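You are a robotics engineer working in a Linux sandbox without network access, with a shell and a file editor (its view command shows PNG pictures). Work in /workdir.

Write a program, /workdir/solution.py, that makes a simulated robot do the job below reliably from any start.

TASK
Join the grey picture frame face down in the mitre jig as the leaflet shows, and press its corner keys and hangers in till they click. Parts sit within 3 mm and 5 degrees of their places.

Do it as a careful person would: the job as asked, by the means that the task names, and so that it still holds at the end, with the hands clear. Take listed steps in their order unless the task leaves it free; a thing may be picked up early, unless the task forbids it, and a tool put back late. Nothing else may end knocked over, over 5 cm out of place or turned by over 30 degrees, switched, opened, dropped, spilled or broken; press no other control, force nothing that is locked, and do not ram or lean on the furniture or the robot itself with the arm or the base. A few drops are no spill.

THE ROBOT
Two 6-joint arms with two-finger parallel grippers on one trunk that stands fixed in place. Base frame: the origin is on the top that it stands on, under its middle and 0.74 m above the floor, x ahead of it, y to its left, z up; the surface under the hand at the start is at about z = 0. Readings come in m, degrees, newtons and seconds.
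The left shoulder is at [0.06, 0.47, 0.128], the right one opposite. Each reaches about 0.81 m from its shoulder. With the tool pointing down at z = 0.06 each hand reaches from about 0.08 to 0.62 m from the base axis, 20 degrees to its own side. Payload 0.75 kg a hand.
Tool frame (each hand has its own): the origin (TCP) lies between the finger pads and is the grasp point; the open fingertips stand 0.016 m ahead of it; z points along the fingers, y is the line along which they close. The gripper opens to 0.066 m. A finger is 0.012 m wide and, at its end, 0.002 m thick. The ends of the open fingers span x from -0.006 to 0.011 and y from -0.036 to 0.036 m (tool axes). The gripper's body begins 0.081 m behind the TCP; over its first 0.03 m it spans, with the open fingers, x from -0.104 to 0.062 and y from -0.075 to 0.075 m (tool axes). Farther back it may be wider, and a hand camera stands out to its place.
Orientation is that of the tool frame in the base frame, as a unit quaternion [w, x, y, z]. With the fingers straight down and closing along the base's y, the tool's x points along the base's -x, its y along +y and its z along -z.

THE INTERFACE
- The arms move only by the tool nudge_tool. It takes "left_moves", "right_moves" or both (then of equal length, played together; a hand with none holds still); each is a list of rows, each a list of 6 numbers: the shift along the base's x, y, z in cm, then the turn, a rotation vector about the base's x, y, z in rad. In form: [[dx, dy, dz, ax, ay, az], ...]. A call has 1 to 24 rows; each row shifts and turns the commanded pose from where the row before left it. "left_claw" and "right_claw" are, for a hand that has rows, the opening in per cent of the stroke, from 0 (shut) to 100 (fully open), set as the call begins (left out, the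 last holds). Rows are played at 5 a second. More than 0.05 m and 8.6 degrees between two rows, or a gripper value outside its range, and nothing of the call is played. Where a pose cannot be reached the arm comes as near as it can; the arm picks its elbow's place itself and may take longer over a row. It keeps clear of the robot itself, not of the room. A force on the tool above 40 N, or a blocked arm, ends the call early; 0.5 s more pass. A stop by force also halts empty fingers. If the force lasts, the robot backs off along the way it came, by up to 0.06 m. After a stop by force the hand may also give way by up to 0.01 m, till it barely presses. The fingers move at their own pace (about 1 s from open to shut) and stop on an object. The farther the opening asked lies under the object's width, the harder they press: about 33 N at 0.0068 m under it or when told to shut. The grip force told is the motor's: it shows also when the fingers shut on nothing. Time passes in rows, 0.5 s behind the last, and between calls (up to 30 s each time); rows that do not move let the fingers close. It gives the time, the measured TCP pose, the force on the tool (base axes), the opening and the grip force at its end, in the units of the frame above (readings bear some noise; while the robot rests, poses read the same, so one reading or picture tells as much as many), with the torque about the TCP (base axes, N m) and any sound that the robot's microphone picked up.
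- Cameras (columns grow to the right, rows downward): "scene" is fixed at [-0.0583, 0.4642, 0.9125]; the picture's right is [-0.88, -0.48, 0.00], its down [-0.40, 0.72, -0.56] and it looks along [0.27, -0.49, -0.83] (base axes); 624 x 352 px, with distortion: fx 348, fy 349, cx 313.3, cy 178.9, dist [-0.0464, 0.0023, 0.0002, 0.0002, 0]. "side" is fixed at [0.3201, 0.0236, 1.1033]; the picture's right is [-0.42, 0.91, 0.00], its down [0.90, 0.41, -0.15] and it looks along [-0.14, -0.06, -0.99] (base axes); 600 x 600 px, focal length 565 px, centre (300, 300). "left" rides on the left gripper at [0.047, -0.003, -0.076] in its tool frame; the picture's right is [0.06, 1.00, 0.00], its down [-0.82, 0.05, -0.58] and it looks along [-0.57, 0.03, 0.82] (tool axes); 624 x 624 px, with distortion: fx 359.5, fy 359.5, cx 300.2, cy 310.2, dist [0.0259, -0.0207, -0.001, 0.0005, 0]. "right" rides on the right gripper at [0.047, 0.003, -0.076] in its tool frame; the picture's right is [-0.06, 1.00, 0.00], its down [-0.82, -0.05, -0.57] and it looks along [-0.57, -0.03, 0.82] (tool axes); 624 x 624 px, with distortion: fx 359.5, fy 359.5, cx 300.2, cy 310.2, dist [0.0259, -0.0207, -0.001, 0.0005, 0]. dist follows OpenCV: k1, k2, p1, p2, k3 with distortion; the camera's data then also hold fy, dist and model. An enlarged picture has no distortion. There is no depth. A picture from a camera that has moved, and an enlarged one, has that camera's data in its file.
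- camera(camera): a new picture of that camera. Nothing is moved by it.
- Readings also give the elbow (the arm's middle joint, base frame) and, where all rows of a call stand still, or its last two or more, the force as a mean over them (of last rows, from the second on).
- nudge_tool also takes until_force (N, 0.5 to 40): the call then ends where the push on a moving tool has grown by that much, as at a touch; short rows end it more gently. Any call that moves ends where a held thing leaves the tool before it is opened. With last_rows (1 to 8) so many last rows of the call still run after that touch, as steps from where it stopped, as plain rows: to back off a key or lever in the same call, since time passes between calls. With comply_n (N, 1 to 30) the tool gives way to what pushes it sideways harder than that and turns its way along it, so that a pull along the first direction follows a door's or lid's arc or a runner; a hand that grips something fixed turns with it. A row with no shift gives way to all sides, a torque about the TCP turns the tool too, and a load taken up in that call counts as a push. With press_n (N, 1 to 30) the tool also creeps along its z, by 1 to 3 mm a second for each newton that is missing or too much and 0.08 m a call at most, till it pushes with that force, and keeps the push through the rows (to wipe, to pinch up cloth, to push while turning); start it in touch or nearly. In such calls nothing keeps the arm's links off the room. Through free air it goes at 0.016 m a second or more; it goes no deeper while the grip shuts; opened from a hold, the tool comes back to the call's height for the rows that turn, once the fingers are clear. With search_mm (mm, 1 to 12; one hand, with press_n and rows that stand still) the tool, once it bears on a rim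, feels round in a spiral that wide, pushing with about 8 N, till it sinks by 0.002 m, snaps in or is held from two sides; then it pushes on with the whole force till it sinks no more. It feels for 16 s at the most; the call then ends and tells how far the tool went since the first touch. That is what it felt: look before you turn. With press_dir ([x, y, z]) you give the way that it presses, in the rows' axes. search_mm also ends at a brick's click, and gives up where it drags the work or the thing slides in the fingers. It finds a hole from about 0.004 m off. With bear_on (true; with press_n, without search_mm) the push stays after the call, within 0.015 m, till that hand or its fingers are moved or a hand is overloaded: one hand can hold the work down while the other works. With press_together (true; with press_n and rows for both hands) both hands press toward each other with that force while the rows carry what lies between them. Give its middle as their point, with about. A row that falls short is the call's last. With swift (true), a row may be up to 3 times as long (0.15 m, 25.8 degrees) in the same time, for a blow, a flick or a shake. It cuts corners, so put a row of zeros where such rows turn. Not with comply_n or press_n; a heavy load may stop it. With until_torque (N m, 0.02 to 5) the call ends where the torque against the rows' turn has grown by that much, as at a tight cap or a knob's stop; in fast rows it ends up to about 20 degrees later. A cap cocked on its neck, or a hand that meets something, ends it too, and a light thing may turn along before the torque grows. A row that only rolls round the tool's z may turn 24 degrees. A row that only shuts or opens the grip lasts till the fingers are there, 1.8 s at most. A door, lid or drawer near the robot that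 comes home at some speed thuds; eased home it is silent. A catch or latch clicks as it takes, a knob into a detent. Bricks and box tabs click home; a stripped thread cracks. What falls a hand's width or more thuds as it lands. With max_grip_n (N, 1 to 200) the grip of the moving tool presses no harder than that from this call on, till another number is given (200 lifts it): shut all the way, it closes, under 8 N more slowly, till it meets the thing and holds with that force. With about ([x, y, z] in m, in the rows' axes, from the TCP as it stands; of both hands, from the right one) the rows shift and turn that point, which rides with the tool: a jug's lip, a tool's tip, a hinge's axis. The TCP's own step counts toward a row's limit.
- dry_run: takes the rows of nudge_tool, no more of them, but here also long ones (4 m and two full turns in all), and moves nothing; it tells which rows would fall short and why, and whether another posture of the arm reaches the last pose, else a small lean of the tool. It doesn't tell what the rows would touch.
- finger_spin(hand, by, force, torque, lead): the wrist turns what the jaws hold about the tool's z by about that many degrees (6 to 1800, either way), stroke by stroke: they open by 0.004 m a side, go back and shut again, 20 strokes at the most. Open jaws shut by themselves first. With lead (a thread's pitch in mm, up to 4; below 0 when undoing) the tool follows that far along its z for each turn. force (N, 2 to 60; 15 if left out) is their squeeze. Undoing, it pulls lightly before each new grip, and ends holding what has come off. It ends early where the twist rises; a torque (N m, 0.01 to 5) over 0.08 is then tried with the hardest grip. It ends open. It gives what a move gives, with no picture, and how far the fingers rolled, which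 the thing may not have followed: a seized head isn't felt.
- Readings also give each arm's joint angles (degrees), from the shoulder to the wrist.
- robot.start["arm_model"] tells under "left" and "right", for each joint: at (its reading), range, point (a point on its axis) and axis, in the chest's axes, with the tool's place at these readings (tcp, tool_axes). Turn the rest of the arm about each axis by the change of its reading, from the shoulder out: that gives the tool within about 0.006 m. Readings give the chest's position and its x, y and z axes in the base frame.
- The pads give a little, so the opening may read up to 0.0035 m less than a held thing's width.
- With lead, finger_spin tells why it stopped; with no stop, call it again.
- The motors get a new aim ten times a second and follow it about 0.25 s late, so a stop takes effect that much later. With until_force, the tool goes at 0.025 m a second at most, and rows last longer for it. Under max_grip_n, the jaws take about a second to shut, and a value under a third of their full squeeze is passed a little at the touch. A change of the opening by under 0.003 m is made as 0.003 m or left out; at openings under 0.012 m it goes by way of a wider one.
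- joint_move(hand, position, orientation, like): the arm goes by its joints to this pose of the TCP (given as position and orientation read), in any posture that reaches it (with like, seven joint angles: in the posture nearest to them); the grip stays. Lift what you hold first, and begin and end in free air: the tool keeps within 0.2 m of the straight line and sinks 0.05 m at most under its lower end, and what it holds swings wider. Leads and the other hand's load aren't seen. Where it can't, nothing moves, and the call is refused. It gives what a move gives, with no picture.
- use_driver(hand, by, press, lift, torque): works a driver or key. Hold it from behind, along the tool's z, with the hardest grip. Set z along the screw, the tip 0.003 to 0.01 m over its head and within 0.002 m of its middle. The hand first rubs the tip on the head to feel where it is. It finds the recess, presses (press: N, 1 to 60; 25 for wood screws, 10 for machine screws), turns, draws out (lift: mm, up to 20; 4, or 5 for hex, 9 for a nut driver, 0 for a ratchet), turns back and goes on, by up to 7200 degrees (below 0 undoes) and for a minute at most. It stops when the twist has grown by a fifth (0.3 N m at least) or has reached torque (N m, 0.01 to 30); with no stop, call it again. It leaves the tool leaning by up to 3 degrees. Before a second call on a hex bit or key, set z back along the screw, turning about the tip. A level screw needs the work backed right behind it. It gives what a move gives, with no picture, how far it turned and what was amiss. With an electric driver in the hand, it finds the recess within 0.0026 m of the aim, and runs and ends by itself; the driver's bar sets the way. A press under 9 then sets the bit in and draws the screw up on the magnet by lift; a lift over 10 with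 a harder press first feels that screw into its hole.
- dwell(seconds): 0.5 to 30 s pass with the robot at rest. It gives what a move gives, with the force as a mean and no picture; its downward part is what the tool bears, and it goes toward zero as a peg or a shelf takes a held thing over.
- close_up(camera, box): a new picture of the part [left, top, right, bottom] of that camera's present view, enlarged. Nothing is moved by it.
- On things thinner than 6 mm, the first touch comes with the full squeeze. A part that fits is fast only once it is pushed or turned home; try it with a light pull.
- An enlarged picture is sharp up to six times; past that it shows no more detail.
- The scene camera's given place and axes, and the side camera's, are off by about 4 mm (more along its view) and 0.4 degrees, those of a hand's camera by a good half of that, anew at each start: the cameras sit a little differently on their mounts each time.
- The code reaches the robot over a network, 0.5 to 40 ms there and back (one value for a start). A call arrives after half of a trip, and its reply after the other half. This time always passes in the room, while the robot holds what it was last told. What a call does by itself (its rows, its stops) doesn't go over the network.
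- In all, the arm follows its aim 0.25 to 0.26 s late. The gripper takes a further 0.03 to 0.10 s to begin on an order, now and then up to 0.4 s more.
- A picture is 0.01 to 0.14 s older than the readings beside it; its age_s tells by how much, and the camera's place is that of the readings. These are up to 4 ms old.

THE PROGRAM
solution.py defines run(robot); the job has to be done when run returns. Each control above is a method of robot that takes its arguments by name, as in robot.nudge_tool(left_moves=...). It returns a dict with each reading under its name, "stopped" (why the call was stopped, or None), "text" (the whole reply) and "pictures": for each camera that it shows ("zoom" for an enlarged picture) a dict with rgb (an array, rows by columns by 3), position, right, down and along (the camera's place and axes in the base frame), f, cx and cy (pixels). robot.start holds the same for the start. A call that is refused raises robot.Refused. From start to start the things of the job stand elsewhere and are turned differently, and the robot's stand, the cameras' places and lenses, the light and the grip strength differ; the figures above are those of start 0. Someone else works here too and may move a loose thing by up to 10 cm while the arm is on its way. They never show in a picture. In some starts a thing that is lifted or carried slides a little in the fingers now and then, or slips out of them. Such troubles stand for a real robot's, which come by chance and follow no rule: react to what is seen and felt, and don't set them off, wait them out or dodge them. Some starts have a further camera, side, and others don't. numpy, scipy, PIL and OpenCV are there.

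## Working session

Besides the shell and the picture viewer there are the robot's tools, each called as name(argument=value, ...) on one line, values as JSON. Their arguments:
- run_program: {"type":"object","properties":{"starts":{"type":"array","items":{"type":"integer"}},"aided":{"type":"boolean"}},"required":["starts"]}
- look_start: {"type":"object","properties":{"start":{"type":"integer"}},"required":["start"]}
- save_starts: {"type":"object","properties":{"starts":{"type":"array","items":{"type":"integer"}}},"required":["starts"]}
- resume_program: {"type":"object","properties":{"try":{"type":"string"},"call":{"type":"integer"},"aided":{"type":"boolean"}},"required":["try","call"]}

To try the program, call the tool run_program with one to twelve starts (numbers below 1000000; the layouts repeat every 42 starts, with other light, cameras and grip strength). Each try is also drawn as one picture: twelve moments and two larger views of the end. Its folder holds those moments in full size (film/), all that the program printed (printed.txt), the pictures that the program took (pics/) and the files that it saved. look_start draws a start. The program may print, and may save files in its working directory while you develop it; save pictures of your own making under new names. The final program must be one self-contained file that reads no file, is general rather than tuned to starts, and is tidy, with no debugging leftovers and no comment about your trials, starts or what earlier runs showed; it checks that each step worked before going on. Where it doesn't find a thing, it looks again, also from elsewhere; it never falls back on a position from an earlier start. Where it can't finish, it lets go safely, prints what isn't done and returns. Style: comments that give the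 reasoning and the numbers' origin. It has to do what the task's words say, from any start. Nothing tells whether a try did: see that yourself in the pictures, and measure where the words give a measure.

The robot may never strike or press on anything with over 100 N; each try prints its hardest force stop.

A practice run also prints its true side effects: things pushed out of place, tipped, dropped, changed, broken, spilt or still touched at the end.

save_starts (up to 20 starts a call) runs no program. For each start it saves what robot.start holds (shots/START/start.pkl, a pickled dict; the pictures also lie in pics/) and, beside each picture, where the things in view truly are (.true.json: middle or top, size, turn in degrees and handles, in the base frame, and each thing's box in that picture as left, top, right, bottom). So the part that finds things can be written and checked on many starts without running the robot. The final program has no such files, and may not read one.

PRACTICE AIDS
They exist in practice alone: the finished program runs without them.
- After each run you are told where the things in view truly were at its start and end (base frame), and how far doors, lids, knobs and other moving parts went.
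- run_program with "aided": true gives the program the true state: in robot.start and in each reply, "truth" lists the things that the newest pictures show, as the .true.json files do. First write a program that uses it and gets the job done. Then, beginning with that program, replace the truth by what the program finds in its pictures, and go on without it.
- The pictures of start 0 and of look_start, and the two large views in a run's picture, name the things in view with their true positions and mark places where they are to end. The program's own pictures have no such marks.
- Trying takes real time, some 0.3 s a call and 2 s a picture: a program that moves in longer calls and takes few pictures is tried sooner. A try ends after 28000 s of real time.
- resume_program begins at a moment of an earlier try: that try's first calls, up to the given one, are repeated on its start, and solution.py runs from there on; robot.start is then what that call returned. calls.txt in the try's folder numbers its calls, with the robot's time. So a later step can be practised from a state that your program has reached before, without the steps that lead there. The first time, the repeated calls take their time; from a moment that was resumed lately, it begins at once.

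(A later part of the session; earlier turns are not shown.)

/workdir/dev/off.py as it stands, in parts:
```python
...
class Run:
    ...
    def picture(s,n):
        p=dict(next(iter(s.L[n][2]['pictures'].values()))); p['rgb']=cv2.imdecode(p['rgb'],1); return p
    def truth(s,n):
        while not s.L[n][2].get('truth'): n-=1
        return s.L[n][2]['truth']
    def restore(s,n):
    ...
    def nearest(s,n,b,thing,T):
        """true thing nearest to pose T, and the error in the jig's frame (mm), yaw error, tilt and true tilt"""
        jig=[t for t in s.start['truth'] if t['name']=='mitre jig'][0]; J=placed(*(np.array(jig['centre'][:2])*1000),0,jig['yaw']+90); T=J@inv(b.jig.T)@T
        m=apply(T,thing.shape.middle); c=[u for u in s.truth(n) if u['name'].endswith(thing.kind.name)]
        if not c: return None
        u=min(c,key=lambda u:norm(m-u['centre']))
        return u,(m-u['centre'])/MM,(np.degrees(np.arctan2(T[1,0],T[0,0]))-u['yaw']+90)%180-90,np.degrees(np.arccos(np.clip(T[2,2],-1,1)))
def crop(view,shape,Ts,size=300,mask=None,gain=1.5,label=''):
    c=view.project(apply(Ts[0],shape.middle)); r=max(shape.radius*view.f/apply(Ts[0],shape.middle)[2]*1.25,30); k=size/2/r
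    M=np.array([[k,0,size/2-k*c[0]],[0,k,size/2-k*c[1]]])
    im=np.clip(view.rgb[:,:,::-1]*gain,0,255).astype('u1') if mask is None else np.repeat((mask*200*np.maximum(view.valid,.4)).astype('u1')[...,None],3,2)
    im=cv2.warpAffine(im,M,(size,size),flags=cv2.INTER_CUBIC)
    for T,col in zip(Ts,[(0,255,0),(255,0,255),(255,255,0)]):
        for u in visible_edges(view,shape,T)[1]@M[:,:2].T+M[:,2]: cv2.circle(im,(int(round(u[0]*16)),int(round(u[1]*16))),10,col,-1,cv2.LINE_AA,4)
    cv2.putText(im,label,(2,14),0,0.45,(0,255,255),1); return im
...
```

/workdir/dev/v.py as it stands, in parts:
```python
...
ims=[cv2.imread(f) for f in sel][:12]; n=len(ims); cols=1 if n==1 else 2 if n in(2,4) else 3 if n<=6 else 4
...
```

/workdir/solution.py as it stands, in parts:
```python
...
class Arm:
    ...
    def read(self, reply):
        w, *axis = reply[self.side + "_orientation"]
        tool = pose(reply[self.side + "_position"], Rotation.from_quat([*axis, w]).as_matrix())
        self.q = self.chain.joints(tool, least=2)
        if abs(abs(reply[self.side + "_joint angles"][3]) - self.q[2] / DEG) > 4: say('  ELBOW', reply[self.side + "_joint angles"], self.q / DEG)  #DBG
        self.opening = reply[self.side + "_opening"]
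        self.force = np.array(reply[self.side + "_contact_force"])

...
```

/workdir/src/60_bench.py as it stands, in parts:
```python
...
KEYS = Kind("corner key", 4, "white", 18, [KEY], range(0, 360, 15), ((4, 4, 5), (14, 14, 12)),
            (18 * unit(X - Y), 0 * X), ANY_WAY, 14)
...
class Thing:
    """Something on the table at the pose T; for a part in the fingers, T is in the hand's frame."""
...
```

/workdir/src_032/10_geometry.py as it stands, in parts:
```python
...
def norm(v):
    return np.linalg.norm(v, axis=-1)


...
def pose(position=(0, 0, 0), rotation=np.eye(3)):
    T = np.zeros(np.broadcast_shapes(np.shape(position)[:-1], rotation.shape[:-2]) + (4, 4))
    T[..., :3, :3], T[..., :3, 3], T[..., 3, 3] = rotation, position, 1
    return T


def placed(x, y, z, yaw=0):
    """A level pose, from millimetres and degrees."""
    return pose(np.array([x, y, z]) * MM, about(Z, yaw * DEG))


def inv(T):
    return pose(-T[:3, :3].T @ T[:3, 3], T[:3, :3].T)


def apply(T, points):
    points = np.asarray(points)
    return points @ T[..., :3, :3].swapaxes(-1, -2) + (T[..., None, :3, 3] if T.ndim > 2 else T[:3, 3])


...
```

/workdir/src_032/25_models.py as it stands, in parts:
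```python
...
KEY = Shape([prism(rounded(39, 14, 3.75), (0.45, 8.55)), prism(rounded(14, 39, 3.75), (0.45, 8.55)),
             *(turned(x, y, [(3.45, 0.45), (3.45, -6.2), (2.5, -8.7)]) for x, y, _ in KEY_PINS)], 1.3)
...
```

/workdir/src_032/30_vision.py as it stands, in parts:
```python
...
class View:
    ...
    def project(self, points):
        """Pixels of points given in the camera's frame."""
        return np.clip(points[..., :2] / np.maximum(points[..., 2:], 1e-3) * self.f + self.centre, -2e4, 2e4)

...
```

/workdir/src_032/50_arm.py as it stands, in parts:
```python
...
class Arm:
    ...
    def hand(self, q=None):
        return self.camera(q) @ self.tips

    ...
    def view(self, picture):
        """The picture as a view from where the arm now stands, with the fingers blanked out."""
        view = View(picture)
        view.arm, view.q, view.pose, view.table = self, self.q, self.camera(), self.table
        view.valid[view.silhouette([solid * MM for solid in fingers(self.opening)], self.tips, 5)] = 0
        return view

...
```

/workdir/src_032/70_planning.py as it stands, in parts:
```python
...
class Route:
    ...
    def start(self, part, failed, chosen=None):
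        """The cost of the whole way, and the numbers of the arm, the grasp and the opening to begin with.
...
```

```bash
cd /workdir; cat dev/head.py dev/e_job.py dev/e_grem.py dev/ed.py dev/off.py; cat dev/sum.py dev/s.py
```

```text
import pickle as _pickle, time as _time, os as _os, traceback as _tb
REC=None
def say(*a):
    with open('say.txt','a') as f: print(*a,file=f)
def hear(r):
    k=[x for x in r if 'sound' in x or 'hear' in x or 'microphone' in x]
    if k or r['stopped']: say('      #%d'%REC.n,{x:r[x] for x in k},r['stopped'])
def stage(job):
    say('== stage #%d t=%.0f wall %.0f %dMB'%(REC.n,REC.last['time_s'],_time.time()-REC.t0,__import__('resource').getrusage(0).ru_maxrss/1024),[s.name for s in job.unfinished()[0]])
def debug(bench,view):
    im=np.clip(view.rgb[:,:,::-1]*1.25,0,255).astype('u1'); arm=view.arm; back=inv(view.pose); sc=1.5
    im=cv2.resize(im,None,fx=sc,fy=sc,interpolation=cv2.INTER_CUBIC)
    for t in bench.landmarks+bench.parts+[arm.load]*bool(arm.load):
        T=arm.tips@t.T if t is arm.load else back@t.T
        idx,px,n=visible_edges(view,t.shape,T,bench.covers(view,t))
        col=(0,255,0) if t is arm.load else (255,255,0) if t in bench.landmarks else (255,0,255) if t.seen_in(view) else (0,0,255)
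        for u in (px+0.5)*sc-0.5: cv2.circle(im,(int(round(u[0]*16)),int(round(u[1]*16))),9,col,-1,cv2.LINE_AA,4)
    n=getattr(view,'n',REC.n); cv2.putText(im,'%d %s'%(n,arm.side),(4,20),0,0.7,(0,255,255),1)
    _os.makedirs('v',exist_ok=True); k=len(_os.listdir('v')); cv2.imwrite('v/%04d_%03d.jpg'%(n,k),im,[cv2.IMWRITE_JPEG_QUALITY,88])
    say('    picture #%d'%n,arm.side,'tips',arm.hand()[:3,3]/MM)
    tr=REC.truth
    if tr and bench.jig and view.q is arm.q:
        jig=[t for t in REC.first if t['name']=='mitre jig']
        off=np.r_[bench.jig.T[:2,3]-jig[0]['centre'][:2],0] if jig else np.zeros(3)
        for t in bench.parts+[arm.load]*bool(arm.load):
            T=arm.hand()@t.T if t is arm.load else t.T; m=apply(T,t.shape.middle)-off
            if t is not arm.load and (not t.seen_in(view) or norm(m-arm.hand()[:3,3])>.07): continue
            c=[u for u in tr if u['name'].endswith(t.kind.name)]
            if c:
                u=min(c,key=lambda u:norm(m-u['centre'])); yaw=(np.degrees(np.arctan2(T[1,0],T[0,0]))-u['yaw']+90)%180-90
                say('      truth','LOAD' if t is arm.load else '',u['name'],np.array(u['centre'])/MM,u['yaw'],u['tilt'],'err',(m-u['centre'])/MM,'dyaw %.1f tilt %.1f'%(yaw,np.degrees(np.arccos(np.clip(T[2,2],-1,1)))))
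_SH=[m[1] for m in MOULDINGS]+[KEY,HANGER,JIG,MOULDING_BOARD,FITTINGS_BOARD]
def snapshot(b,arm):
    if REC is None: return
    th=lambda t: t and dict(shape=[s is t.shape for s in _SH].index(True),T=t.T,cov=t.cov,anchor=t.anchor,vpose=t.camera,home=t.home,fallen=t.fallen)
    c=b.calibration
    with open('snap.pkl','ab') as out: _pickle.dump(dict(n=REC.n+1,side=arm.side,q=arm.q,opening=arm.opening,tips=arm.tips,table=arm.table,load=th(arm.load),parts=[th(t) for t in b.parts],
      landmarks=[th(t) for t in b.landmarks],state=c.state,cov=c.cov,doubt=c.doubt,seen=c.seen_from,fallen=[k.name for k in b.fallen],leaf=[T for _,T in b.fixed[1:]]),out)
class Recorder:
    def __init__(s,robot):
        global REC
        REC=s; s.r=robot; s.start=robot.start; s.Refused=robot.Refused; s.f=open('log.pkl','wb'); s.n=0; s.w('start',{},robot.start); s.last=robot.start; s.first=s.truth=robot.start.get('truth'); s.t0=_time.time()
    def w(s,name,kw,r):
        d=dict(r); d['pictures']={c:dict(p,rgb=cv2.imencode('.png',p['rgb'],[cv2.IMWRITE_PNG_COMPRESSION,1])[1]) for c,p in (r.get('pictures') or {}).items()}
        _pickle.dump((name,kw,d),s.f); s.f.flush()
    def __getattr__(s,name):
        def call(**kw):
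            r=getattr(s.r,name)(**kw); s.n+=1; s.w(name,kw,r)
            if 'time_s' in r: s.last=r
            if r.get('truth'): s.truth=r['truth']
            return r
        return call
np.set_printoptions(precision=1,suppress=True,linewidth=190,floatmode='fixed')
_run=run
def run(robot):
    try: _run(Recorder(robot))
    except Exception: say(_tb.format_exc()); print(_tb.format_exc()[-600:])
# practice only: lets go of parts in mid-travel to exercise the recovery
import zlib as _zlib
_run=run; _drive=Arm.drive; _travel=Arm.travel
G=dict(on=False,left={},rng=None)
def _t(self,goal,relief,opening=None):
    G['on']=self.load is not None
    try: _travel(self,goal,relief,opening)
    finally: G['on']=False
def _d(self,path,opening=None,learn=0.5):
    if G['on'] and learn==0.8 and len(path)>4 and not self.load.upset and G['left'].get(self.load.kind,0)>0 and G['rng'].random()<0.7:
        G['left'][self.load.kind]-=1; k=G['rng'].integers(1,len(path))
        _drive(self,path[:k],None,learn)
        rest=path[k:k+3]; _drive(self,rest,self.opening+6*MM,learn); self.grip(0)
        m=self.hand()[:3,3]; c=[t for t in REC.truth if t['name'].endswith(self.load.kind.name)]
        say('GREMLIN',self.load.kind.name,'#%d'%REC.n,m/MM,'opening %.1f'%(self.opening/MM),[(t['centre'],t['tilt']) for t in sorted(c,key=lambda t:norm(m-t['centre']))[:1]])
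        raise Trouble('let go on purpose')
    return _drive(self,path,opening,learn)
Arm.travel=_t; Arm.drive=_d
def run(robot):
    G['rng']=np.random.default_rng(_zlib.crc32(robot.start['pictures']['left']['rgb'].tobytes()))
    G['left']={LENGTHS:NL,KEYS:NK,HANGERS:NH}
    try: _run(Recorder(robot))
    except Exception: say(_tb.format_exc()); print(_tb.format_exc()[-600:])
NL,NK,NH=3,2,1
def sub(f,a,b,cnt=1):
    s=open('/workdir/src/'+f).read(); assert s.count(a)>=1,(f,a); assert cnt==0 or s.count(a)==cnt,(f,a,s.count(a)); open('/workdir/src/'+f,'w').write(s.replace(a,b))
def between(f,a,b,new):
    s=open('/workdir/src/'+f).read(); i=s.index(a); j=s.index(b,i) if b else len(s); open('/workdir/src/'+f,'w').write(s[:i]+new+s[j:])
"""Offline bench: restore the state before a look and run the present code on the logged picture."""
import glob,pickle,cv2,numpy as np,types,os
src=''.join(open(f).read() for f in sorted(glob.glob('/workdir/src/*.py')))
LOG=[]
def say(*a): LOG.append(' '.join(map(str,a)))
hear=stage=debug=snapshot=lambda *a:None
exec(compile(src,'src','exec'),globals())
np.set_printoptions(precision=1,suppress=True,linewidth=190,floatmode='fixed')
SH=[m[1] for m in MOULDINGS]+[KEY,HANGER,JIG,MOULDING_BOARD,FITTINGS_BOARD]; KD=[LENGTHS]*4+[KEYS,HANGERS,JIGS,BOARDS,BOARDS]
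def pk(f):
    out=[]
    with open(f,'rb') as h:
        while True:
            try: out.append(pickle.load(h))
            except (EOFError,pickle.UnpicklingError): return out
class Run:
    def __init__(s,name):
        s.name=name; d='/workdir/runs/'+name; s.L=pk(d+'/log.pkl'); s.snaps={x['n']:x for x in pk(d+'/snap.pkl')}; s.start=s.L[0][2]
    def picture(s,n):
        p=dict(next(iter(s.L[n][2]['pictures'].values()))); p['rgb']=cv2.imdecode(p['rgb'],1); return p
    def truth(s,n):
        while not s.L[n][2].get('truth'): n-=1
        return s.L[n][2]['truth']
    def restore(s,n):
        x=s.snaps[n]; b=Bench(s); b.picture=lambda arm:s.picture(n)
        def th(d):
            t=Thing(KD[d['shape']],SH[d['shape']],d['T'],d['cov']); t.anchor=d['anchor']; t.camera=d['vpose']; t.home=d.get('home',False); t.fallen=d.get('fallen',False); return t
        b.landmarks=[th(d) for d in x['landmarks']]; b.parts=[th(d) for d in x['parts']]; c=b.calibration
        for t in b.landmarks: c.add(t,t.T)
        c.state,c.cov,c.doubt,c.seen_from=x['state'].copy(),x['cov'].copy(),x['doubt'],dict(x['seen']); b.fixed[1:]=[(LEAFLET,T) for T in x['leaf']]
        b.fallen={k for k in KD if k.name in x.get('fallen',())}
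        arm=next(a for a in b.arms if a.side==x['side']); arm.q,arm.opening,arm.tips,arm.table=x['q'],x['opening'],x['tips'],x['table']
        arm.load=x['load'] and th(x['load']); return b,arm
    def nearest(s,n,b,thing,T):
        """true thing nearest to pose T, and the error in the jig's frame (mm), yaw error, tilt and true tilt"""
        jig=[t for t in s.start['truth'] if t['name']=='mitre jig'][0]; J=placed(*(np.array(jig['centre'][:2])*1000),0,jig['yaw']+90); T=J@inv(b.jig.T)@T
        m=apply(T,thing.shape.middle); c=[u for u in s.truth(n) if u['name'].endswith(thing.kind.name)]
        if not c: return None
        u=min(c,key=lambda u:norm(m-u['centre']))
        return u,(m-u['centre'])/MM,(np.degrees(np.arctan2(T[1,0],T[0,0]))-u['yaw']+90)%180-90,np.degrees(np.arccos(np.clip(T[2,2],-1,1)))
def crop(view,shape,Ts,size=300,mask=None,gain=1.5,label=''):
    c=view.project(apply(Ts[0],shape.middle)); r=max(shape.radius*view.f/apply(Ts[0],shape.middle)[2]*1.25,30); k=size/2/r
    M=np.array([[k,0,size/2-k*c[0]],[0,k,size/2-k*c[1]]])
    im=np.clip(view.rgb[:,:,::-1]*gain,0,255).astype('u1') if mask is None else np.repeat((mask*200*np.maximum(view.valid,.4)).astype('u1')[...,None],3,2)
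    im=cv2.warpAffine(im,M,(size,size),flags=cv2.INTER_CUBIC)
    for T,col in zip(Ts,[(0,255,0),(255,0,255),(255,255,0)]):
        for u in visible_edges(view,shape,T)[1]@M[:,:2].T+M[:,2]: cv2.circle(im,(int(round(u[0]*16)),int(round(u[1]*16))),10,col,-1,cv2.LINE_AA,4)
    cv2.putText(im,label,(2,14),0,0.45,(0,255,255),1); return im
from dbg import sheet
import glob,sys,re
for d in sorted(glob.glob('/workdir/runs/%s_*'%sys.argv[1]),key=lambda s:int(s.split('start')[-1])):
    t=open(d+'/say.txt').read()
    print(d.split('/')[-1],'snaps',t.count("'snap'"),'thud',t.count('thud'),'left tool',t.count('left the tool'),'twist',t.count('  twist'),'short',t.count('SHORT'),'elbow',t.count('ELBOW'),'picks',t.count('gripped'),'rest',t.count('to rest'),'press',len(re.findall(r'^  press',t,re.M)),'hunt',t.count('hunt'),'looks',t.count('picture #'),'force',t.count('passed its limit'))
import sys,re
# compact view of say.txt: python s.py RUN [lo hi] [kinds]
d=sys.argv[1]; lo,hi=(int(sys.argv[2]),int(sys.argv[3])) if len(sys.argv)>3 else (0,10**6); more=sys.argv[4].split(',') if len(sys.argv)>4 else []
n=0; buf=[]; out=[]
def flush():
    global buf
    if buf: out.append('      settle x%d '%(len(buf)-1)+buf[0][buf[0].index('['):buf[0].index(']')+1]+' -> '+buf[-1][buf[-1].index('['):]); buf=[]
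for l in open('/workdir/runs/%s/say.txt'%d):
    l=re.sub(r'(?<=\S) +',' ',l.rstrip()).replace('[ ','['); w=l.split()
    if not w: continue
    m=re.search(r'#(\d+)',l)
    if m: n=int(m.group(1))
    if not lo<=n<=hi: continue
    if w[0]=='settle' and 'settle' in more:
        if w[1]=='0': flush()
        buf.append(l); continue
    if w[0] in('settle','landmark','track','found','picture','truth','load','fingers','leaflet','press','tries') and l.startswith('    ') and w[0] not in more: continue
    flush(); out.append(l[:170])
flush(); print('\n'.join(out))
```

```bash
cd /workdir; grep -n "seen_in" src/60_bench.py | head -3; python build.py; grep -n "say(\|hear(\|debug(\|snapshot(\|stage(" solution.py; python -c "
import time; t=time.time()
exec(open('solution.py').read()); print('ok',time.time()-t)"; df -h /workdir | tail -1; du -sh runs
```

```text
54:    def seen_in(self, view):
275:            poor = [p for p in self.parts if p.kind is kind is not LENGTHS and p.seen_in(view) and p.anchor is None
1912 lines
ok 0.47681760787963867
/dev/vda        252G   11G   71G  13% /
8.1G	runs
```

run_program(starts=[100,101,102,103,104,105])

```text
start 100: the program ran to its end; ended at 528 s after 346 calls; force stops 0; side effects: none; picture: runs/035_start100/film.png
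truly, at the start (base frame, m): plain long moulding middle [0.23, 0.276, 0.016], turned -179.0 degrees; plain short moulding middle [0.323, 0.403, 0.016], turned -1.0 degrees; drilled long moulding middle [0.322, 0.343, 0.016], turned -1.0 degrees; drilled short moulding middle [0.319, 0.223, 0.016], turned -1.0 degrees; corner key middle [0.187, -0.262, 0.009], turned 136.0 degrees; corner key middle [0.272, -0.358, 0.017], turned 93.0 degrees; corner key middle [0.338, -0.308, 0.015], turned 79.0 degrees; corner key middle [0.336, -0.405, 0.015], turned 68.0 degrees; bridge hanger middle [0.239, -0.222, 0.011], turned 151.0 degrees; bridge hanger middle [0.383, -0.377, 0.018], turned -96.0 degrees; fittings board middle [0.308, -0.328, 0.009], turned -96.0 degrees; joining leaflet middle [0.546, -0.056, 0.133], turned -90.0 degrees; mitre jig middle [0.29, -0.03, 0.014], turned -90.0 degrees; moulding board middle [0.321, 0.313, 0.003], turned -91.0 degrees; lantern plinth middle [0.559, -0.457, 0.012], turned -70.0 degrees
truly, at the end (base frame, m): plain long moulding middle [0.214, -0.03, 0.024], turned -90.0 degrees; plain short moulding middle [0.29, -0.136, 0.024], turned 0.0 degrees; drilled long moulding middle [0.366, -0.031, 0.024], turned 90.0 degrees; drilled short moulding middle [0.29, 0.075, 0.024], turned -180.0 degrees; corner key middle [0.224, 0.066, 0.034], turned -91.0 degrees; corner key middle [0.224, -0.126, 0.035], turned 0.0 degrees; corner key middle [0.356, 0.066, 0.034], turned -179.0 degrees; corner key middle [0.357, -0.127, 0.034], turned 91.0 degrees; bridge hanger middle [0.29, 0.078, 0.035], turned 1.0 degrees; bridge hanger middle [0.369, -0.031, 0.035], turned -90.0 degrees; fittings board middle [0.307, -0.328, 0.009],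 turned -96.0 degrees; moulding board middle [0.321, 0.313, 0.003], turned -91.0 degrees; lantern plinth middle [0.559, -0.457, 0.012], turned -70.0 degrees
The frame is joined; all keys and hangers are in.

start 101: the program ran to its end; ended at 566 s after 379 calls; force stops 0; side effects: none; picture: runs/035_start101/film.png
truly, at the start (base frame, m): plain long moulding middle [0.357, 0.249, 0.016], turned 170.0 degrees; plain short moulding middle [0.339, 0.392, 0.016], turned 164.0 degrees; drilled long moulding middle [0.303, 0.333, 0.016], turned -9.0 degrees; drilled short moulding middle [0.285, 0.214, 0.016], turned -9.0 degrees; corner key middle [0.234, -0.201, 0.012], turned 179.0 degrees; corner key middle [0.309, -0.416, 0.012], turned -25.0 degrees; corner key middle [0.318, -0.252, 0.017], turned -90.0 degrees; corner key middle [0.221, -0.424, 0.011], turned 8.0 degrees; bridge hanger middle [0.434, -0.324, 0.009], turned 142.0 degrees; bridge hanger middle [0.266, -0.289, 0.011], turned 1.0 degrees; mitre jig middle [0.29, -0.03, 0.014], turned -90.0 degrees; fittings board middle [0.31, -0.31, 0.009], turned -90.0 degrees; joining leaflet middle [0.572, -0.053, 0.133], turned -89.0 degrees; moulding board middle [0.299, 0.303, 0.003], turned -99.0 degrees; lantern plinth middle [0.56, -0.497, 0.012], turned -76.0 degrees
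truly, at the end (base frame, m): plain long moulding middle [0.214, -0.031, 0.024], turned -90.0 degrees; plain short moulding middle [0.291, -0.136, 0.024], turned 0.0 degrees; drilled long moulding middle [0.367, -0.031, 0.024], turned 90.0 degrees; drilled short moulding middle [0.291, 0.076, 0.024], turned -180.0 degrees; corner key middle [0.357, -0.127, 0.034], turned 91.0 degrees; corner key middle [0.224, 0.066, 0.034], turned -90.0 degrees; corner key middle [0.224, -0.127, 0.035], turned 0.0 degrees; corner key middle [0.357, 0.066, 0.034], turned 179.0 degrees; bridge hanger middle [0.291, 0.079, 0.035], turned 1.0 degrees; bridge hanger middle [0.37, -0.031, 0.035], turned 90.0 degrees; fittings board middle [0.309, -0.31, 0.009], turned -90.0 degrees; moulding board middle [0.299, 0.303, 0.003], turned -99.0 degrees; lantern plinth middle [0.56, -0.497, 0.012], turned -76.0 degrees
Setback: the corner key is not where it was
The frame is joined; all keys and hangers are in.

start 102: the program ran to its end; ended at 582 s after 367 calls; force stops 0; side effects: none; picture: runs/035_start102/film.png
truly, at the start (base frame, m): plain long moulding middle [0.286, 0.251, 0.016], turned -10.0 degrees; plain short moulding middle [0.282, 0.395, 0.016], turned 169.0 degrees; drilled long moulding middle [0.297, 0.31, 0.016], turned -10.0 degrees; drilled short moulding middle [0.276, 0.192, 0.016], turned -10.0 degrees; corner key middle [0.447, -0.311, 0.009], turned -86.0 degrees; corner key middle [0.257, -0.223, 0.017], turned -70.0 degrees; corner key middle [0.369, -0.436, 0.009], turned 108.0 degrees; corner key middle [0.322, -0.21, 0.012], turned 77.0 degrees; bridge hanger middle [0.304, -0.29, 0.011], turned 161.0 degrees; bridge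 hanger middle [0.242, -0.294, 0.011], turned 165.0 degrees; mitre jig middle [0.29, -0.03, 0.014], turned -90.0 degrees; fittings board middle [0.31, -0.31, 0.009], turned -90.0 degrees; joining leaflet middle [0.576, -0.022, 0.133], turned -93.0 degrees; moulding board middle [0.292, 0.281, 0.003], turned -100.0 degrees; lantern plinth middle [0.543, -0.486, 0.012], turned -99.0 degrees
truly, at the end (base frame, m): plain long moulding middle [0.214, -0.03, 0.024], turned -90.0 degrees; plain short moulding middle [0.29, -0.136, 0.024], turned 0.0 degrees; drilled long moulding middle [0.366, -0.03, 0.024], turned 90.0 degrees; drilled short moulding middle [0.291, 0.075, 0.024], turned -180.0 degrees; corner key middle [0.357, 0.066, 0.034], turned -180.0 degrees; corner key middle [0.224, -0.127, 0.034], turned 1.0 degrees; corner key middle [0.224, 0.066, 0.034], turned -90.0 degrees; corner key middle [0.357, -0.127, 0.035], turned 91.0 degrees; bridge hanger middle [0.369, -0.03, 0.035], turned 88.0 degrees; bridge hanger middle [0.291, 0.078, 0.035], turned 0.0 degrees; fittings board middle [0.31, -0.31, 0.009], turned -90.0 degrees; moulding board middle [0.292, 0.281, 0.003], turned -100.0 degrees; lantern plinth middle [0.543, -0.486, 0.012], turned -99.0 degrees
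Setback: the far hanger is not in its holes
The frame is joined; all keys and hangers are in.

start 103: the program ran to its end; ended at 568 s after 368 calls; force stops 1, the hardest at 40 N; side effects: none; picture: runs/035_start103/film.png
truly, at the start (base frame, m): plain long moulding middle [0.299, 0.259, 0.016], turned -8.0 degrees; plain short moulding middle [0.391, 0.385, 0.016], turned -15.0 degrees; drilled long moulding middle [0.307, 0.319, 0.016], turned -8.0 degrees; drilled short moulding middle [0.291, 0.2, 0.016], turned -8.0 degrees; corner key middle [0.21, -0.287, 0.017], turned 146.0 degrees; corner key middle [0.269, -0.406, 0.015], turned -110.0 degrees; corner key middle [0.317, -0.262, 0.017], turned -89.0 degrees; corner key middle [0.345, -0.356, 0.017], turned 6.0 degrees; bridge hanger middle [0.359, -0.207, 0.005], turned 9.0 degrees; bridge hanger middle [0.407, -0.325, 0.011], turned 101.0 degrees; fittings board middle [0.311, -0.32, 0.009], turned -89.0 degrees; mitre jig middle [0.29, -0.03, 0.014], turned -90.0 degrees; joining leaflet middle [0.568, -0.042, 0.133], turned -91.0 degrees; moulding board middle [0.303, 0.289, 0.003], turned -98.0 degrees; lantern plinth middle [0.546, -0.49, 0.012], turned -59.0 degrees
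truly, at the end (base frame, m): plain long moulding middle [0.214, -0.03, 0.024], turned -90.0 degrees; plain short moulding middle [0.29, -0.136, 0.024], turned 0.0 degrees; drilled long moulding middle [0.367, -0.031, 0.024], turned 90.0 degrees; drilled short moulding middle [0.291, 0.075, 0.024], turned -180.0 degrees; corner key middle [0.357, 0.066, 0.034], turned -179.0 degrees; corner key middle [0.224, 0.067, 0.034], turned -91.0 degrees; corner key middle [0.224, -0.126, 0.035], turned 0.0 degrees; corner key middle [0.357, -0.127, 0.035], turned 91.0 degrees; bridge hanger middle [0.291, 0.078, 0.035], turned 1.0 degrees; bridge hanger middle [0.37, -0.031, 0.035], turned 90.0 degrees; fittings board middle [0.308, -0.32, 0.009], turned -89.0 degrees; moulding board middle [0.303, 0.289, 0.003], turned -98.0 degrees; lantern plinth middle [0.546, -0.49, 0.012], turned -59.0 degrees
The frame is joined; all keys and hangers are in.

start 104: the program ran to its end; ended at 605 s after 369 calls; force stops 1, the hardest at 48 N; side effects: none; picture: runs/035_start104/film.png
truly, at the start (base frame, m): plain long moulding middle [0.282, 0.245, 0.016], turned 2.0 degrees; plain short moulding middle [0.278, 0.365, 0.016], turned 2.0 degrees; drilled long moulding middle [0.28, 0.305, 0.016], turned 2.0 degrees; drilled short moulding middle [0.284, 0.185, 0.016], turned 2.0 degrees; corner key middle [0.24, -0.276, 0.018], turned 12.0 degrees; corner key middle [0.238, -0.347, 0.017], turned -90.0 degrees; corner key middle [0.416, -0.361, 0.015], turned 92.0 degrees; corner key middle [0.441, -0.257, 0.009], turned 122.0 degrees; bridge hanger middle [0.344, -0.409, 0.009], turned 41.0 degrees; bridge hanger middle [0.275, -0.463,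 0.005], turned -12.0 degrees; mitre jig middle [0.29, -0.03, 0.014], turned -90.0 degrees; fittings board middle [0.31, -0.31, 0.009], turned -90.0 degrees; joining leaflet middle [0.578, -0.012, 0.133], turned -89.0 degrees; moulding board middle [0.281, 0.275, 0.003], turned -88.0 degrees; lantern plinth middle [0.571, -0.528, 0.012], turned -70.0 degrees
truly, at the end (base frame, m): plain long moulding middle [0.214, -0.03, 0.024], turned -90.0 degrees; plain short moulding middle [0.291, -0.136, 0.024], turned 0.0 degrees; drilled long moulding middle [0.366, -0.029, 0.024], turned 90.0 degrees; drilled short moulding middle [0.289, 0.076, 0.024], turned 180.0 degrees; corner key middle [0.356, 0.067, 0.034], turned -179.0 degrees; corner key middle [0.224, -0.126, 0.035], turned -1.0 degrees; corner key middle [0.357, -0.126, 0.034], turned 91.0 degrees; corner key middle [0.223, 0.067, 0.034], turned -91.0 degrees; bridge hanger middle [0.289, 0.079, 0.035], turned 179.0 degrees; bridge hanger middle [0.369, -0.029, 0.035], turned 91.0 degrees; fittings board middle [0.309, -0.311, 0.009], turned -90.0 degrees; moulding board middle [0.281, 0.275, 0.003], turned -88.0 degrees; lantern plinth middle [0.571, -0.528, 0.012], turned -70.0 degrees
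Setback: the hanger is not where it was
Setback: the hanger is not where it was
Setback: the hanger is not where it was
Setback: the right arm was stopped in row 3 (right hand): the force on the tool passed its limit at 48 N (the readings are from after the stop); the commanded pose is now the measured one
The frame is joined; all keys and hangers are in.

start 105: the program ran to its end; ended at 629 s after 392 calls; force stops 0; side effects: none; picture: runs/035_start105/film.png
truly, at the start (base frame, m): plain long moulding middle [0.289, 0.229, 0.016], turned 1.0 degrees; plain short moulding middle [0.424, 0.399, 0.013], turned -48.0 degrees; drilled long moulding middle [0.288, 0.289, 0.016], turned 1.0 degrees; drilled short moulding middle [0.316, 0.162, 0.016], turned 0.0 degrees; corner key middle [0.224, -0.416, 0.012], turned 167.0 degrees; corner key middle [0.334, -0.431, 0.009], turned 168.0 degrees; corner key middle [0.302, -0.286, 0.016], turned -176.0 degrees; corner key middle [0.445, -0.333, 0.012], turned -131.0 degrees; bridge hanger middle [0.284, -0.205, 0.009], turned 69.0 degrees; bridge hanger middle [0.356, -0.279, 0.011], turned -93.0 degrees; mitre jig middle [0.29, -0.03, 0.014], turned -90.0 degrees; joining leaflet middle [0.562, -0.066, 0.133], turned -88.0 degrees; moulding board middle [0.289, 0.259, 0.003], turned -89.0 degrees; fittings board middle [0.31, -0.31, 0.009], turned -90.0 degrees
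truly, at the end (base frame, m): plain long moulding middle [0.214, -0.03, 0.024], turned -90.0 degrees; plain short moulding middle [0.29, -0.136, 0.024], turned 0.0 degrees; drilled long moulding middle [0.367, -0.031, 0.024], turned 90.0 degrees; drilled short moulding middle [0.291, 0.075, 0.024], turned 180.0 degrees; corner key middle [0.357, 0.066, 0.034], turned 179.0 degrees; corner key middle [0.357, -0.127, 0.034], turned 90.0 degrees; corner key middle [0.224, -0.127, 0.034], turned -1.0 degrees; corner key middle [0.224, 0.066, 0.034], turned -91.0 degrees; bridge hanger middle [0.37, -0.031, 0.035], turned 90.0 degrees; bridge hanger middle [0.291, 0.078, 0.035], turned 1.0 degrees; fittings board middle [0.31, -0.31, 0.009], turned -90.0 degrees; moulding board middle [0.289, 0.259, 0.003], turned -89.0 degrees; lantern plinth middle [0.596, -0.535, 0.012], turned -98.0 degrees
Setback: the corner key is not where it was
Setback: the corner key is not where it was
The frame is joined; all keys and hangers are in.
```

```bash
cd /workdir; cp solution.py dev/final_035.py; cp -r src src_035; ls runs/034_start43 runs/035_start104; python dev/s.py 034_start43 185 260 load,track,found,truth | cut -c1-190 | grep -v "moulding\|hanger" | head -90
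```

```text
runs/034_start43:
calls.txt
film
film.png
log.pkl
pics
printed.txt
say.txt
snap.pkl
solution.py
v

runs/035_start104:
calls.txt
film
film.png
pics
printed.txt
solution.py
      truth LOAD corner key [256.0 -226.0 43.0] 179.0 6 err [2.3 -1.0 0.7] dyaw 0.6 tilt 5.5
  to near right corner key [206.9 -47.2 34.0] [0.0 0.0 0.4] hand z [-0.0 -0.0 -1.0] x 0.0
GREMLIN corner key #192 [254.1 -139.8 56.0] opening 0.0 [([0.315, -0.17, 0.026], 180)]
TROUBLE let go on purpose
== stage #192 t=354 wall 544 ['near right corner key', 'far right corner key', 'far left corner key', 'near left corner key']
  pick corner key [275.1 -334.3 11.0] cost 0.6 1 5 0
    track corner key [275.1 -334.3 11.0] 0.92/0.91/0.77 [-2.0 0.1 -2.9 -0.2 0.4 -0.2]
    found corner key [355.4 -541.7 9.9] 0.32/0.16/1.00* 0.31/0.16/1.00 0.28/0.18/0.91 0.27/0.20/0.81 0.31/0.16/1.00 0.17/0.08/0.97
    found corner key [401.8 -545.0 6.8] 0.38/0.32/0.50* 0.37/0.32/0.48
      truth corner key [270.0 -334.0 9.0] 106.0 19 err [2.5 -1.2 -1.4] dyaw 0.6 tilt 18.2
  pick corner key [274.7 -335.7 7.6] cost -0.4 1 5 0
    track corner key [274.7 -335.7 7.6] 0.87/0.90/0.73 [0.1 0.2 0.5 -0.1 -0.0 -0.0]
    found corner key [336.7 -545.3 14.5] 0.37/0.14/0.44 0.37/0.19/0.45 0.42/0.19/0.40 0.46/0.28/0.36*
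      truth corner key [270.0 -334.0 9.0] 106.0 19 err [2.5 -1.2 -0.9] dyaw 0.6 tilt 18.2
  gripped 12.9
    load 0.72 58 [1.0 0.4 0.7 0.7 -3.4 -0.7]
      truth LOAD corner key [269.0 -334.0 35.0] 106.0 19 err [2.7 -0.4 1.3] dyaw -0.8 tilt 21.4
  to near right corner key [206.8 -47.2 34.0] [0.0 0.0 0.3] hand z [-0.1 -0.0 -1.0] x -0.1
GREMLIN corner key #207 [234.5 -40.0 62.1] opening 0.0 [([0.257, -0.101, 0.013], 166)]
TROUBLE let go on purpose
== stage #207 t=384 wall 577 ['near right corner key', 'far right corner key', 'far left corner key', 'near left corner key']
  hunt corner key [226.8 -27.6 19.9] 9
    track corner key [184.9 -125.2 10.9] 0.92/0.93/0.47 [-0.1 0.1 4.0 -12.3 -3.4 0.4]
    found corner key [318.3 -168.4 21.0] 0.77/0.49/1.00 0.81/0.47/0.98 0.60/0.39/1.00 0.55/0.29/1.00 0.75/0.48/1.00 0.68/0.43/1.00 0.57/0.44/1.00 0.47/0.34/1.00
    found corner key [260.5 -104.1 3.2] 0.80/0.98/1.00 0.97/0.98/1.00 0.90/0.98/1.00 0.82/0.98/1.00 0.75/0.98/1.00 0.95/0.98/1.00 0.82/0.98/1.00 0.97/0.98/1.00
    track corner key [365.7 -333.0 8.9] 0.89/0.74/0.30 [1.2 -0.4 0.7 -0.1 -0.3 -0.6]
    track corner key [184.5 -124.7 11.7] 0.92/0.74/1.00 [-1.6 0.1 -3.8 12.2 2.8 0.3]
    flip -0.17 0.78/0.56 141 vs 0.78/0.57 176
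    track corner key [318.3 -168.4 21.0] 0.78/0.57/0.68 [1.3 1.7 5.9 126.8 124.2 -3.2]
    flip -0.18 0.83/0.63 195 vs 0.80/0.65 259
    track corner key [260.4 -103.8 4.3] 0.80/0.65/1.00 [-0.6 0.4 8.3 125.4 126.2 1.4]
    track corner key [185.0 -123.4 10.7] 0.66/0.53/0.91 [0.5 -1.9 1.0 -12.1 -2.9 -1.3]
    flip -0.09 0.78/0.71 250 vs 0.94/0.72 165
    track corner key [319.6 -169.8 26.2] 0.94/0.72/1.00 [-1.2 -0.2 9.6 -126.5 -127.2 -0.6]
    flip 0.34 0.84/0.51 244 vs 0.85/0.50 196
    track corner key [260.6 -101.4 12.9] 0.84/0.51/1.00 [-0.7 0.2 0.1 -1.0 0.8 0.7]
    found corner key [181.8 -123.7 7.2] 0.63/0.54/0.89 0.66/0.53/0.91 0.67/0.54/0.93* 0.66/0.53/0.91 0.42/0.40/1.00 0.65/0.54/0.92
  pick corner key [318.4 -170.1 16.2] cost 0.3 1 5 0
    flip 0.22 0.94/0.76 129 vs 0.84/0.76 164
    track corner key [318.4 -170.1 16.2] 0.94/0.76/0.78 [0.3 0.2 1.0 -0.1 -0.2 0.5]
    flip 0.47 0.60/0.50 108 vs 0.72/0.35 100
    track corner key [259.7 -101.8 13.5] 0.60/0.50/0.44 [0.6 6.0 -2.9 13.5 2.1 -6.8]
      truth corner key [315.0 -170.0 26.0] 12.0 180 err [1.8 0.4 -8.7] dyaw -89.3 tilt 0.2
  pick corner key [318.8 -170.1 17.3] cost -0.7 1 5 0
    flip 0.23 0.88/0.73 123 vs 0.79/0.75 161
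    track corner key [318.8 -170.1 17.3] 0.88/0.73/0.73 [-0.1 0.1 -0.3 0.2 0.2 0.1]
    flip 1.80 0.83/0.52 118 vs 0.69/0.27 104
    track corner key [262.7 -104.8 13.6] 0.83/0.52/0.47 [-0.6 -0.9 0.5 -11.4 -4.9 1.2]
      truth corner key [315.0 -170.0 26.0] 12.0 180 err [1.9 0.5 -9.0] dyaw -89.1 tilt 0.1
  gripped 12.9
    load 0.92 58 [0.2 -0.1 0.7 -0.4 -0.9 0.3]
    flip 3.03 0.82/0.46 46 vs 0.65/0.20 20
    track corner key [261.7 -104.2 15.3] 0.82/0.46/0.19 [0.1 -0.9 1.8 -2.8 1.8 0.8]
      truth LOAD corner key [317.0 -169.0 53.0] 13.0 180 err [1.5 -0.4 -8.4] dyaw -90.0 tilt 1.1
  to far right corner key [378.6 -46.1 34.0] [0.0 0.0 90.3] hand z [-0.0 -0.0 -1.0] x -0.0
    load 0.85 63 [-0.4 0.1 -0.2 -0.9 1.1 -0.1]
    track corner key [365.3 -331.6 9.9] 0.69/0.55/0.93 [5.8 -6.0 1.7 0.3 -0.5 0.4]
      truth LOAD corner key [356.0 -27.0 63.0] 180.0 179 err [0.5 0.1 -9.7] dyaw 90.0 tilt 1.4
    load 0.88 58 [-0.1 -0.3 -0.2 0.3 0.1 0.4]
    track corner key [365.1 -323.4 11.7] 0.70/0.51/0.97 [2.0 -1.7 0.9 -0.2 -0.1 -0.0]
      truth LOAD corner key [357.0 -26.0 56.0] -180.0 179 err [0.6 -0.0 -10.1] dyaw -88.8 tilt 0.1
  seek [7.0 -5.8 -9.8] [5.8 9.6 18.1] False
    load 0.92 56 [-0.1 -0.1 3.3 -0.2 1.7 0.1]
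    track corner key [364.8 -320.8 12.6] 0.76/0.52/0.93 [-1.5 0.5 -0.6 0.1 0.0 0.2]
      truth LOAD corner key [364.0 -32.0 43.0] -180.0 180 err [0.9 0.3 -9.8] dyaw -88.7 tilt 0.3
  inserted [9.5 -0.8 1.3]
    load 0.92 55 [0.1 -0.0 0.1 -0.1 -0.1 -0.0]
    track corner key [365.5 -322.3 11.8] 0.81/0.54/0.91 [-2.2 2.7 -1.3 -0.0 0.3 -0.1]
      truth LOAD corner key [365.0 -33.0 43.0] -180.0 179 err [0.3 0.0 -9.6] dyaw -88.8 tilt 0.5
    load 0.92 57 [-0.1 0.1 -0.2 0.2 0.2 -0.1]
    track corner key [365.1 -325.7 10.5] 0.73/0.50/0.95 [2.5 -2.5 1.6 0.0 -0.3 -0.0]
      truth LOAD corner key [357.0 -29.0 51.0] 179.0 179 err [0.5 -0.1 -9.6] dyaw -89.2 tilt 1.2
  seek [8.5 -6.9 -1.0] [10.8 17.3 12.9] False
    load 0.90 57 [-0.1 0.2 1.4 0.1 1.2 -0.5]
    track corner key [365.2 -322.1 12.2] 0.67/0.46/0.84 [0.1 -0.5 -0.1 -0.2 -0.1 0.1]
      truth LOAD corner key [364.0 -38.0 43.0] 179.0 179 err [0.3 0.3 -9.7] dyaw -88.7 tilt 0.1
  inserted [13.3 -0.7 1.3]
    load 0.91 58 [-0.0 0.3 0.1 -0.0 0.0 -0.5]
    track corner key [365.4 -321.7 12.0] 0.74/0.55/0.91 [-4.0 4.7 -1.9 0.3 0.5 0.1]
      truth LOAD corner key [366.0 -46.0 44.0] 179.0 178 err [0.7 0.1 -10.0] dyaw -89.6 tilt 1.6
    load 0.92 56 [0.0 -0.3 -0.2 0.2 -0.0 0.6]
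    track corner key [365.0 -327.9 10.2] 0.69/0.53/0.94 [4.1 -4.4 1.8 -0.0 -0.4 0.0]
      truth LOAD corner key [356.0 -30.0 49.0] 179.0 178 err [0.5 0.1 -9.9] dyaw -89.1 tilt 1.1
  seek [5.3 4.3 -1.3] [10.8 6.3 17.3] False
    load 0.88 56 [-0.6 0.0 1.1 0.2 2.0 0.0]
    track corner key [365.1 -321.9 12.0] 0.64/0.23/0.58 [2.1 -2.1 1.0 -0.6 -0.6 -1.0]
```

```bash
cd /workdir/dev; cat v.py | head -20; ls ../runs/034_start43/v | awk -F_ '$1+0>=205 && $1+0<=250' | tr '\n' ' '; cat > t5.py <<'E'
from off import *
import sys
r=Run('034_start43'); ims=[]
ns=[n for n in r.snaps if 207<=n<=240]
for n in ns[:8]:
    b,arm=r.restore(n); view=arm.view(r.picture(n))
    jig=[t for t in r.start['truth'] if t['name']=='mitre jig'][0]; J=placed(*(np.array(jig['centre'][:2])*1000),0,jig['yaw']+90)
    for u in r.truth(n):
        if u['name']=='corner key' and u['tilt']>100:
            p=apply(b.jig.T@inv(J),u['centre']); T=inv(view.pose)@pose(p-KEY.middle)
            px=view.project(apply(T,KEY.middle))
            if (px>20).all() and (px<600).all():
                im=crop(view,KEY,[T],260,gain=1.2); 
                c=px; rr=max(KEY.radius*view.f/apply(T,KEY.middle)[2]*1.25,30); k=130/rr
                M=np.array([[k,0,130-k*c[0]],[0,k,130-k*c[1]]]); im=cv2.warpAffine(np.ascontiguousarray(view.rgb[:,:,::-1]),M,(260,260),flags=cv2.INTER_CUBIC); cv2.putText(im,str(n),(2,14),0,.5,(0,255,255)); ims.append(im)
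while len(ims)%5: ims.append(ims[0]*0)
cv2.imwrite('m.png',np.vstack([np.hstack(ims[i:i+5]) for i in range(0,len(ims),5)]))
E
python t5.py
```

```text
import sys,glob,cv2
from dbg import sheet
d='/workdir/runs/'+sys.argv[1]; F=sorted(glob.glob(d+'/v/*.jpg')); sel=[]
for a in sys.argv[2:]:
    if '-' in a: lo,hi=map(int,a.split('-')); sel+=[f for f in F if lo<=int(f[-12:-8])<=hi]
    else: sel+=[f for f in F if int(f[-12:-8])==int(a)]
ims=[cv2.imread(f) for f in sel][:12]; n=len(ims); cols=1 if n==1 else 2 if n in(2,4) else 3 if n<=6 else 4
s=min(1,1500/(cols*936)); sheet([cv2.resize(i,None,fx=s,fy=s,interpolation=cv2.INTER_AREA) for i in ims],cols)
0209_057.jpg 0212_058.jpg 0214_059.jpg 0216_060.jpg 0219_061.jpg 0226_062.jpg 0231_063.jpg 0234_064.jpg 0237_065.jpg 0239_066.jpg 0244_067.jpg 0250_068.jpg 
```

View /workdir/dev/m.png

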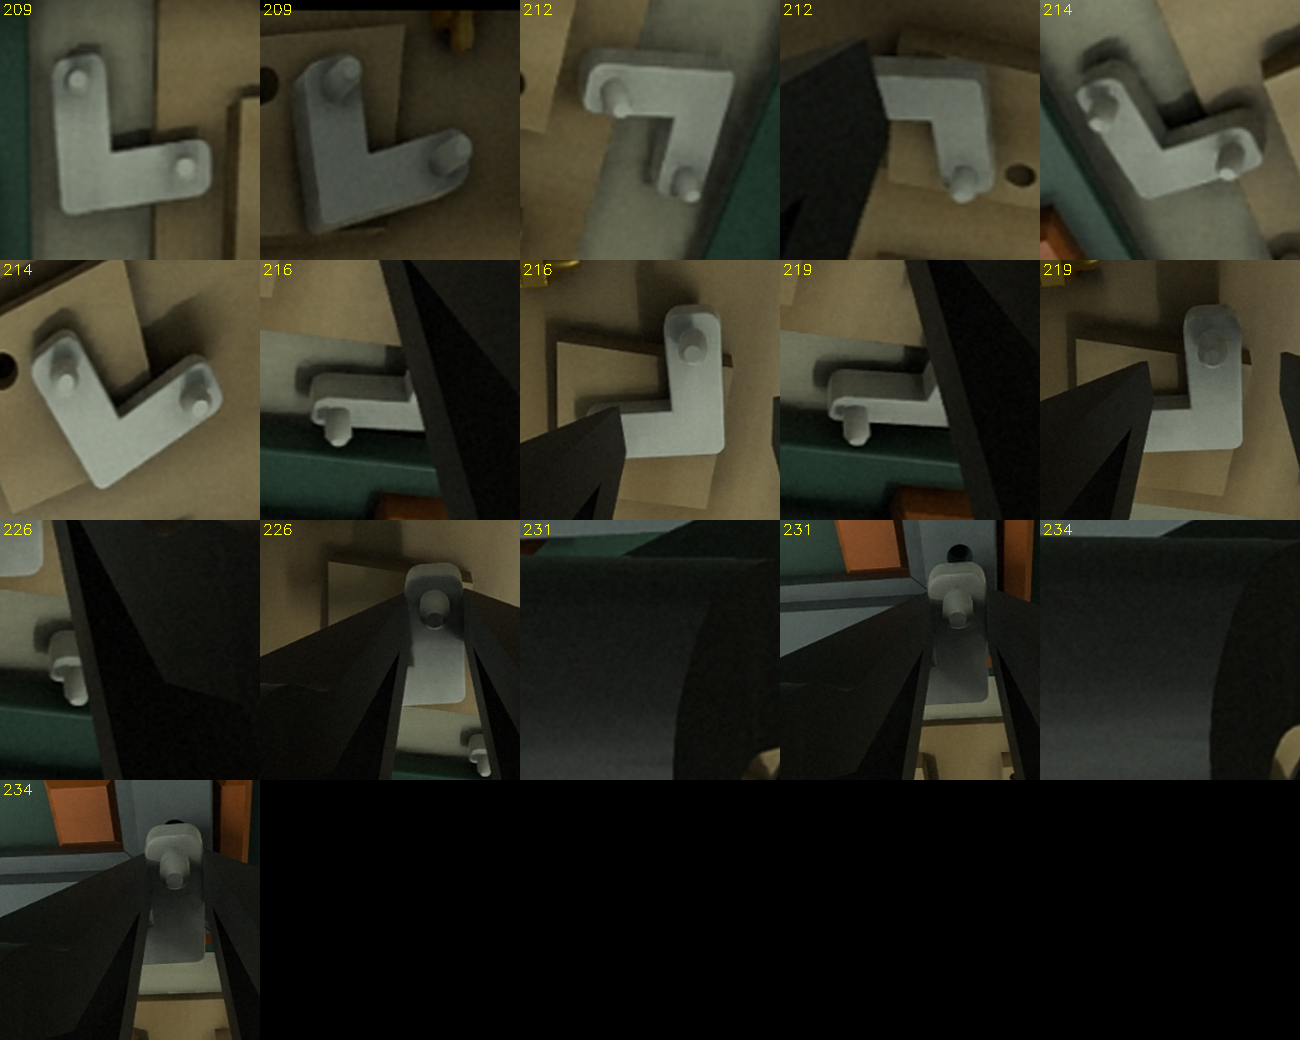

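```bash
cd /workdir/dev; cat > t6.py <<'E'
from off import *
import sys
D=[]
for name in sorted(os.path.basename(d) for pat in ('034_*','032_start3[789]','032_start[013]','031_*') for d in glob.glob('/workdir/runs/'+pat)):
    try: r=Run(name)
    except Exception as e: print(name,e); continue
    ns=sorted(r.snaps)
    for n,m in zip(ns,ns[1:]):
        x,y=r.snaps[n],r.snaps[m]
        old=[p['vpose'] for p in x['parts'] if p['vpose'] is not None]
        new=[(inv(p['vpose'])@p['T'],p['T'],False) for p in y['parts'] if p['shape']==4 and p['vpose'] is not None and not p.get('home') and not any((p['vpose']==o).all() for o in old)]
        ld=x['load'] and y['load'] and y['load']['shape']==4
        if not new and not ld: continue
        b,arm=r.restore(n); view=arm.view(r.picture(n))
        if ld: new.append((arm.tips@y['load']['T'],arm.hand()@y['load']['T'],True))
        for Tc,T,held in new:
            t=Thing(KEYS,KEY,T); near=r.nearest(n,b,t,T)
            if not near or norm(near[1][:2])>12: continue
            c=view.project(apply(Tc,KEY.middle)); R=int(KEY.radius*view.f/apply(Tc,KEY.middle)[2]*1.3)+4
            lo=np.clip(c.astype(int)-R,0,623); hi=np.clip(c.astype(int)+R,1,624)
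            if (hi-lo).min()<8: continue
            w=np.s_[lo[1]:hi[1],lo[0]:hi[0]]
            D.append(dict(run=name,n=n,Tc=Tc,held=held,tilt=near[0]['tilt'],est=near[3],tones=view.tones[w].copy(),valid=view.valid[w].copy(),rgb=view.rgb[w].copy(),f=view.f,centre=view.centre-lo))
    print(name,len(D),sum(d['tilt']>100 for d in D),flush=True); del r
pickle.dump(D,open('keys.pkl','wb'))
E
time python t6.py
```

```text
Traceback (most recent call last):
  File "/workdir/dev/t6.py", line 17, in <module>
    t=Thing(KEYS,KEY,T); near=r.nearest(n,b,t,T)
                              ~~~~~~~~~^^^^^^^^^
  File "/workdir/dev/off.py", line 36, in nearest
    jig=[t for t in s.start['truth'] if t['name']=='mitre jig'][0]; J=placed(*(np.array(jig['centre'][:2])*1000),0,jig['yaw']+90); T=J@inv(b.jig.T)@T
                                                                                                                                           ^^^^^^^
AttributeError: 'NoneType' object has no attribute 'T'

real	0m0.621s
user	0m0.736s
sys	0m0.072s
```

```bash
cd /workdir/dev; sed -i 's/        b,arm=r.restore(n); view=arm.view(r.picture(n))/        b,arm=r.restore(n); view=arm.view(r.picture(n))\n        if not b.jig: continue/' t6.py; time python t6.py
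```

```text
031_start33 66 0
032_start0 107 0
032_start1 153 0
032_start3 187 0
032_start37 242 0
032_start38 292 0
032_start39 330 0
034_start42 396 9
034_start43 536 71
034_start45 682 71
034_start48 724 71
034_start50 733 71
034_start54 762 72
034_start58 803 76
034_start61 825 76
real	0m11.524s
user	0m11.452s
sys	0m0.962s
```

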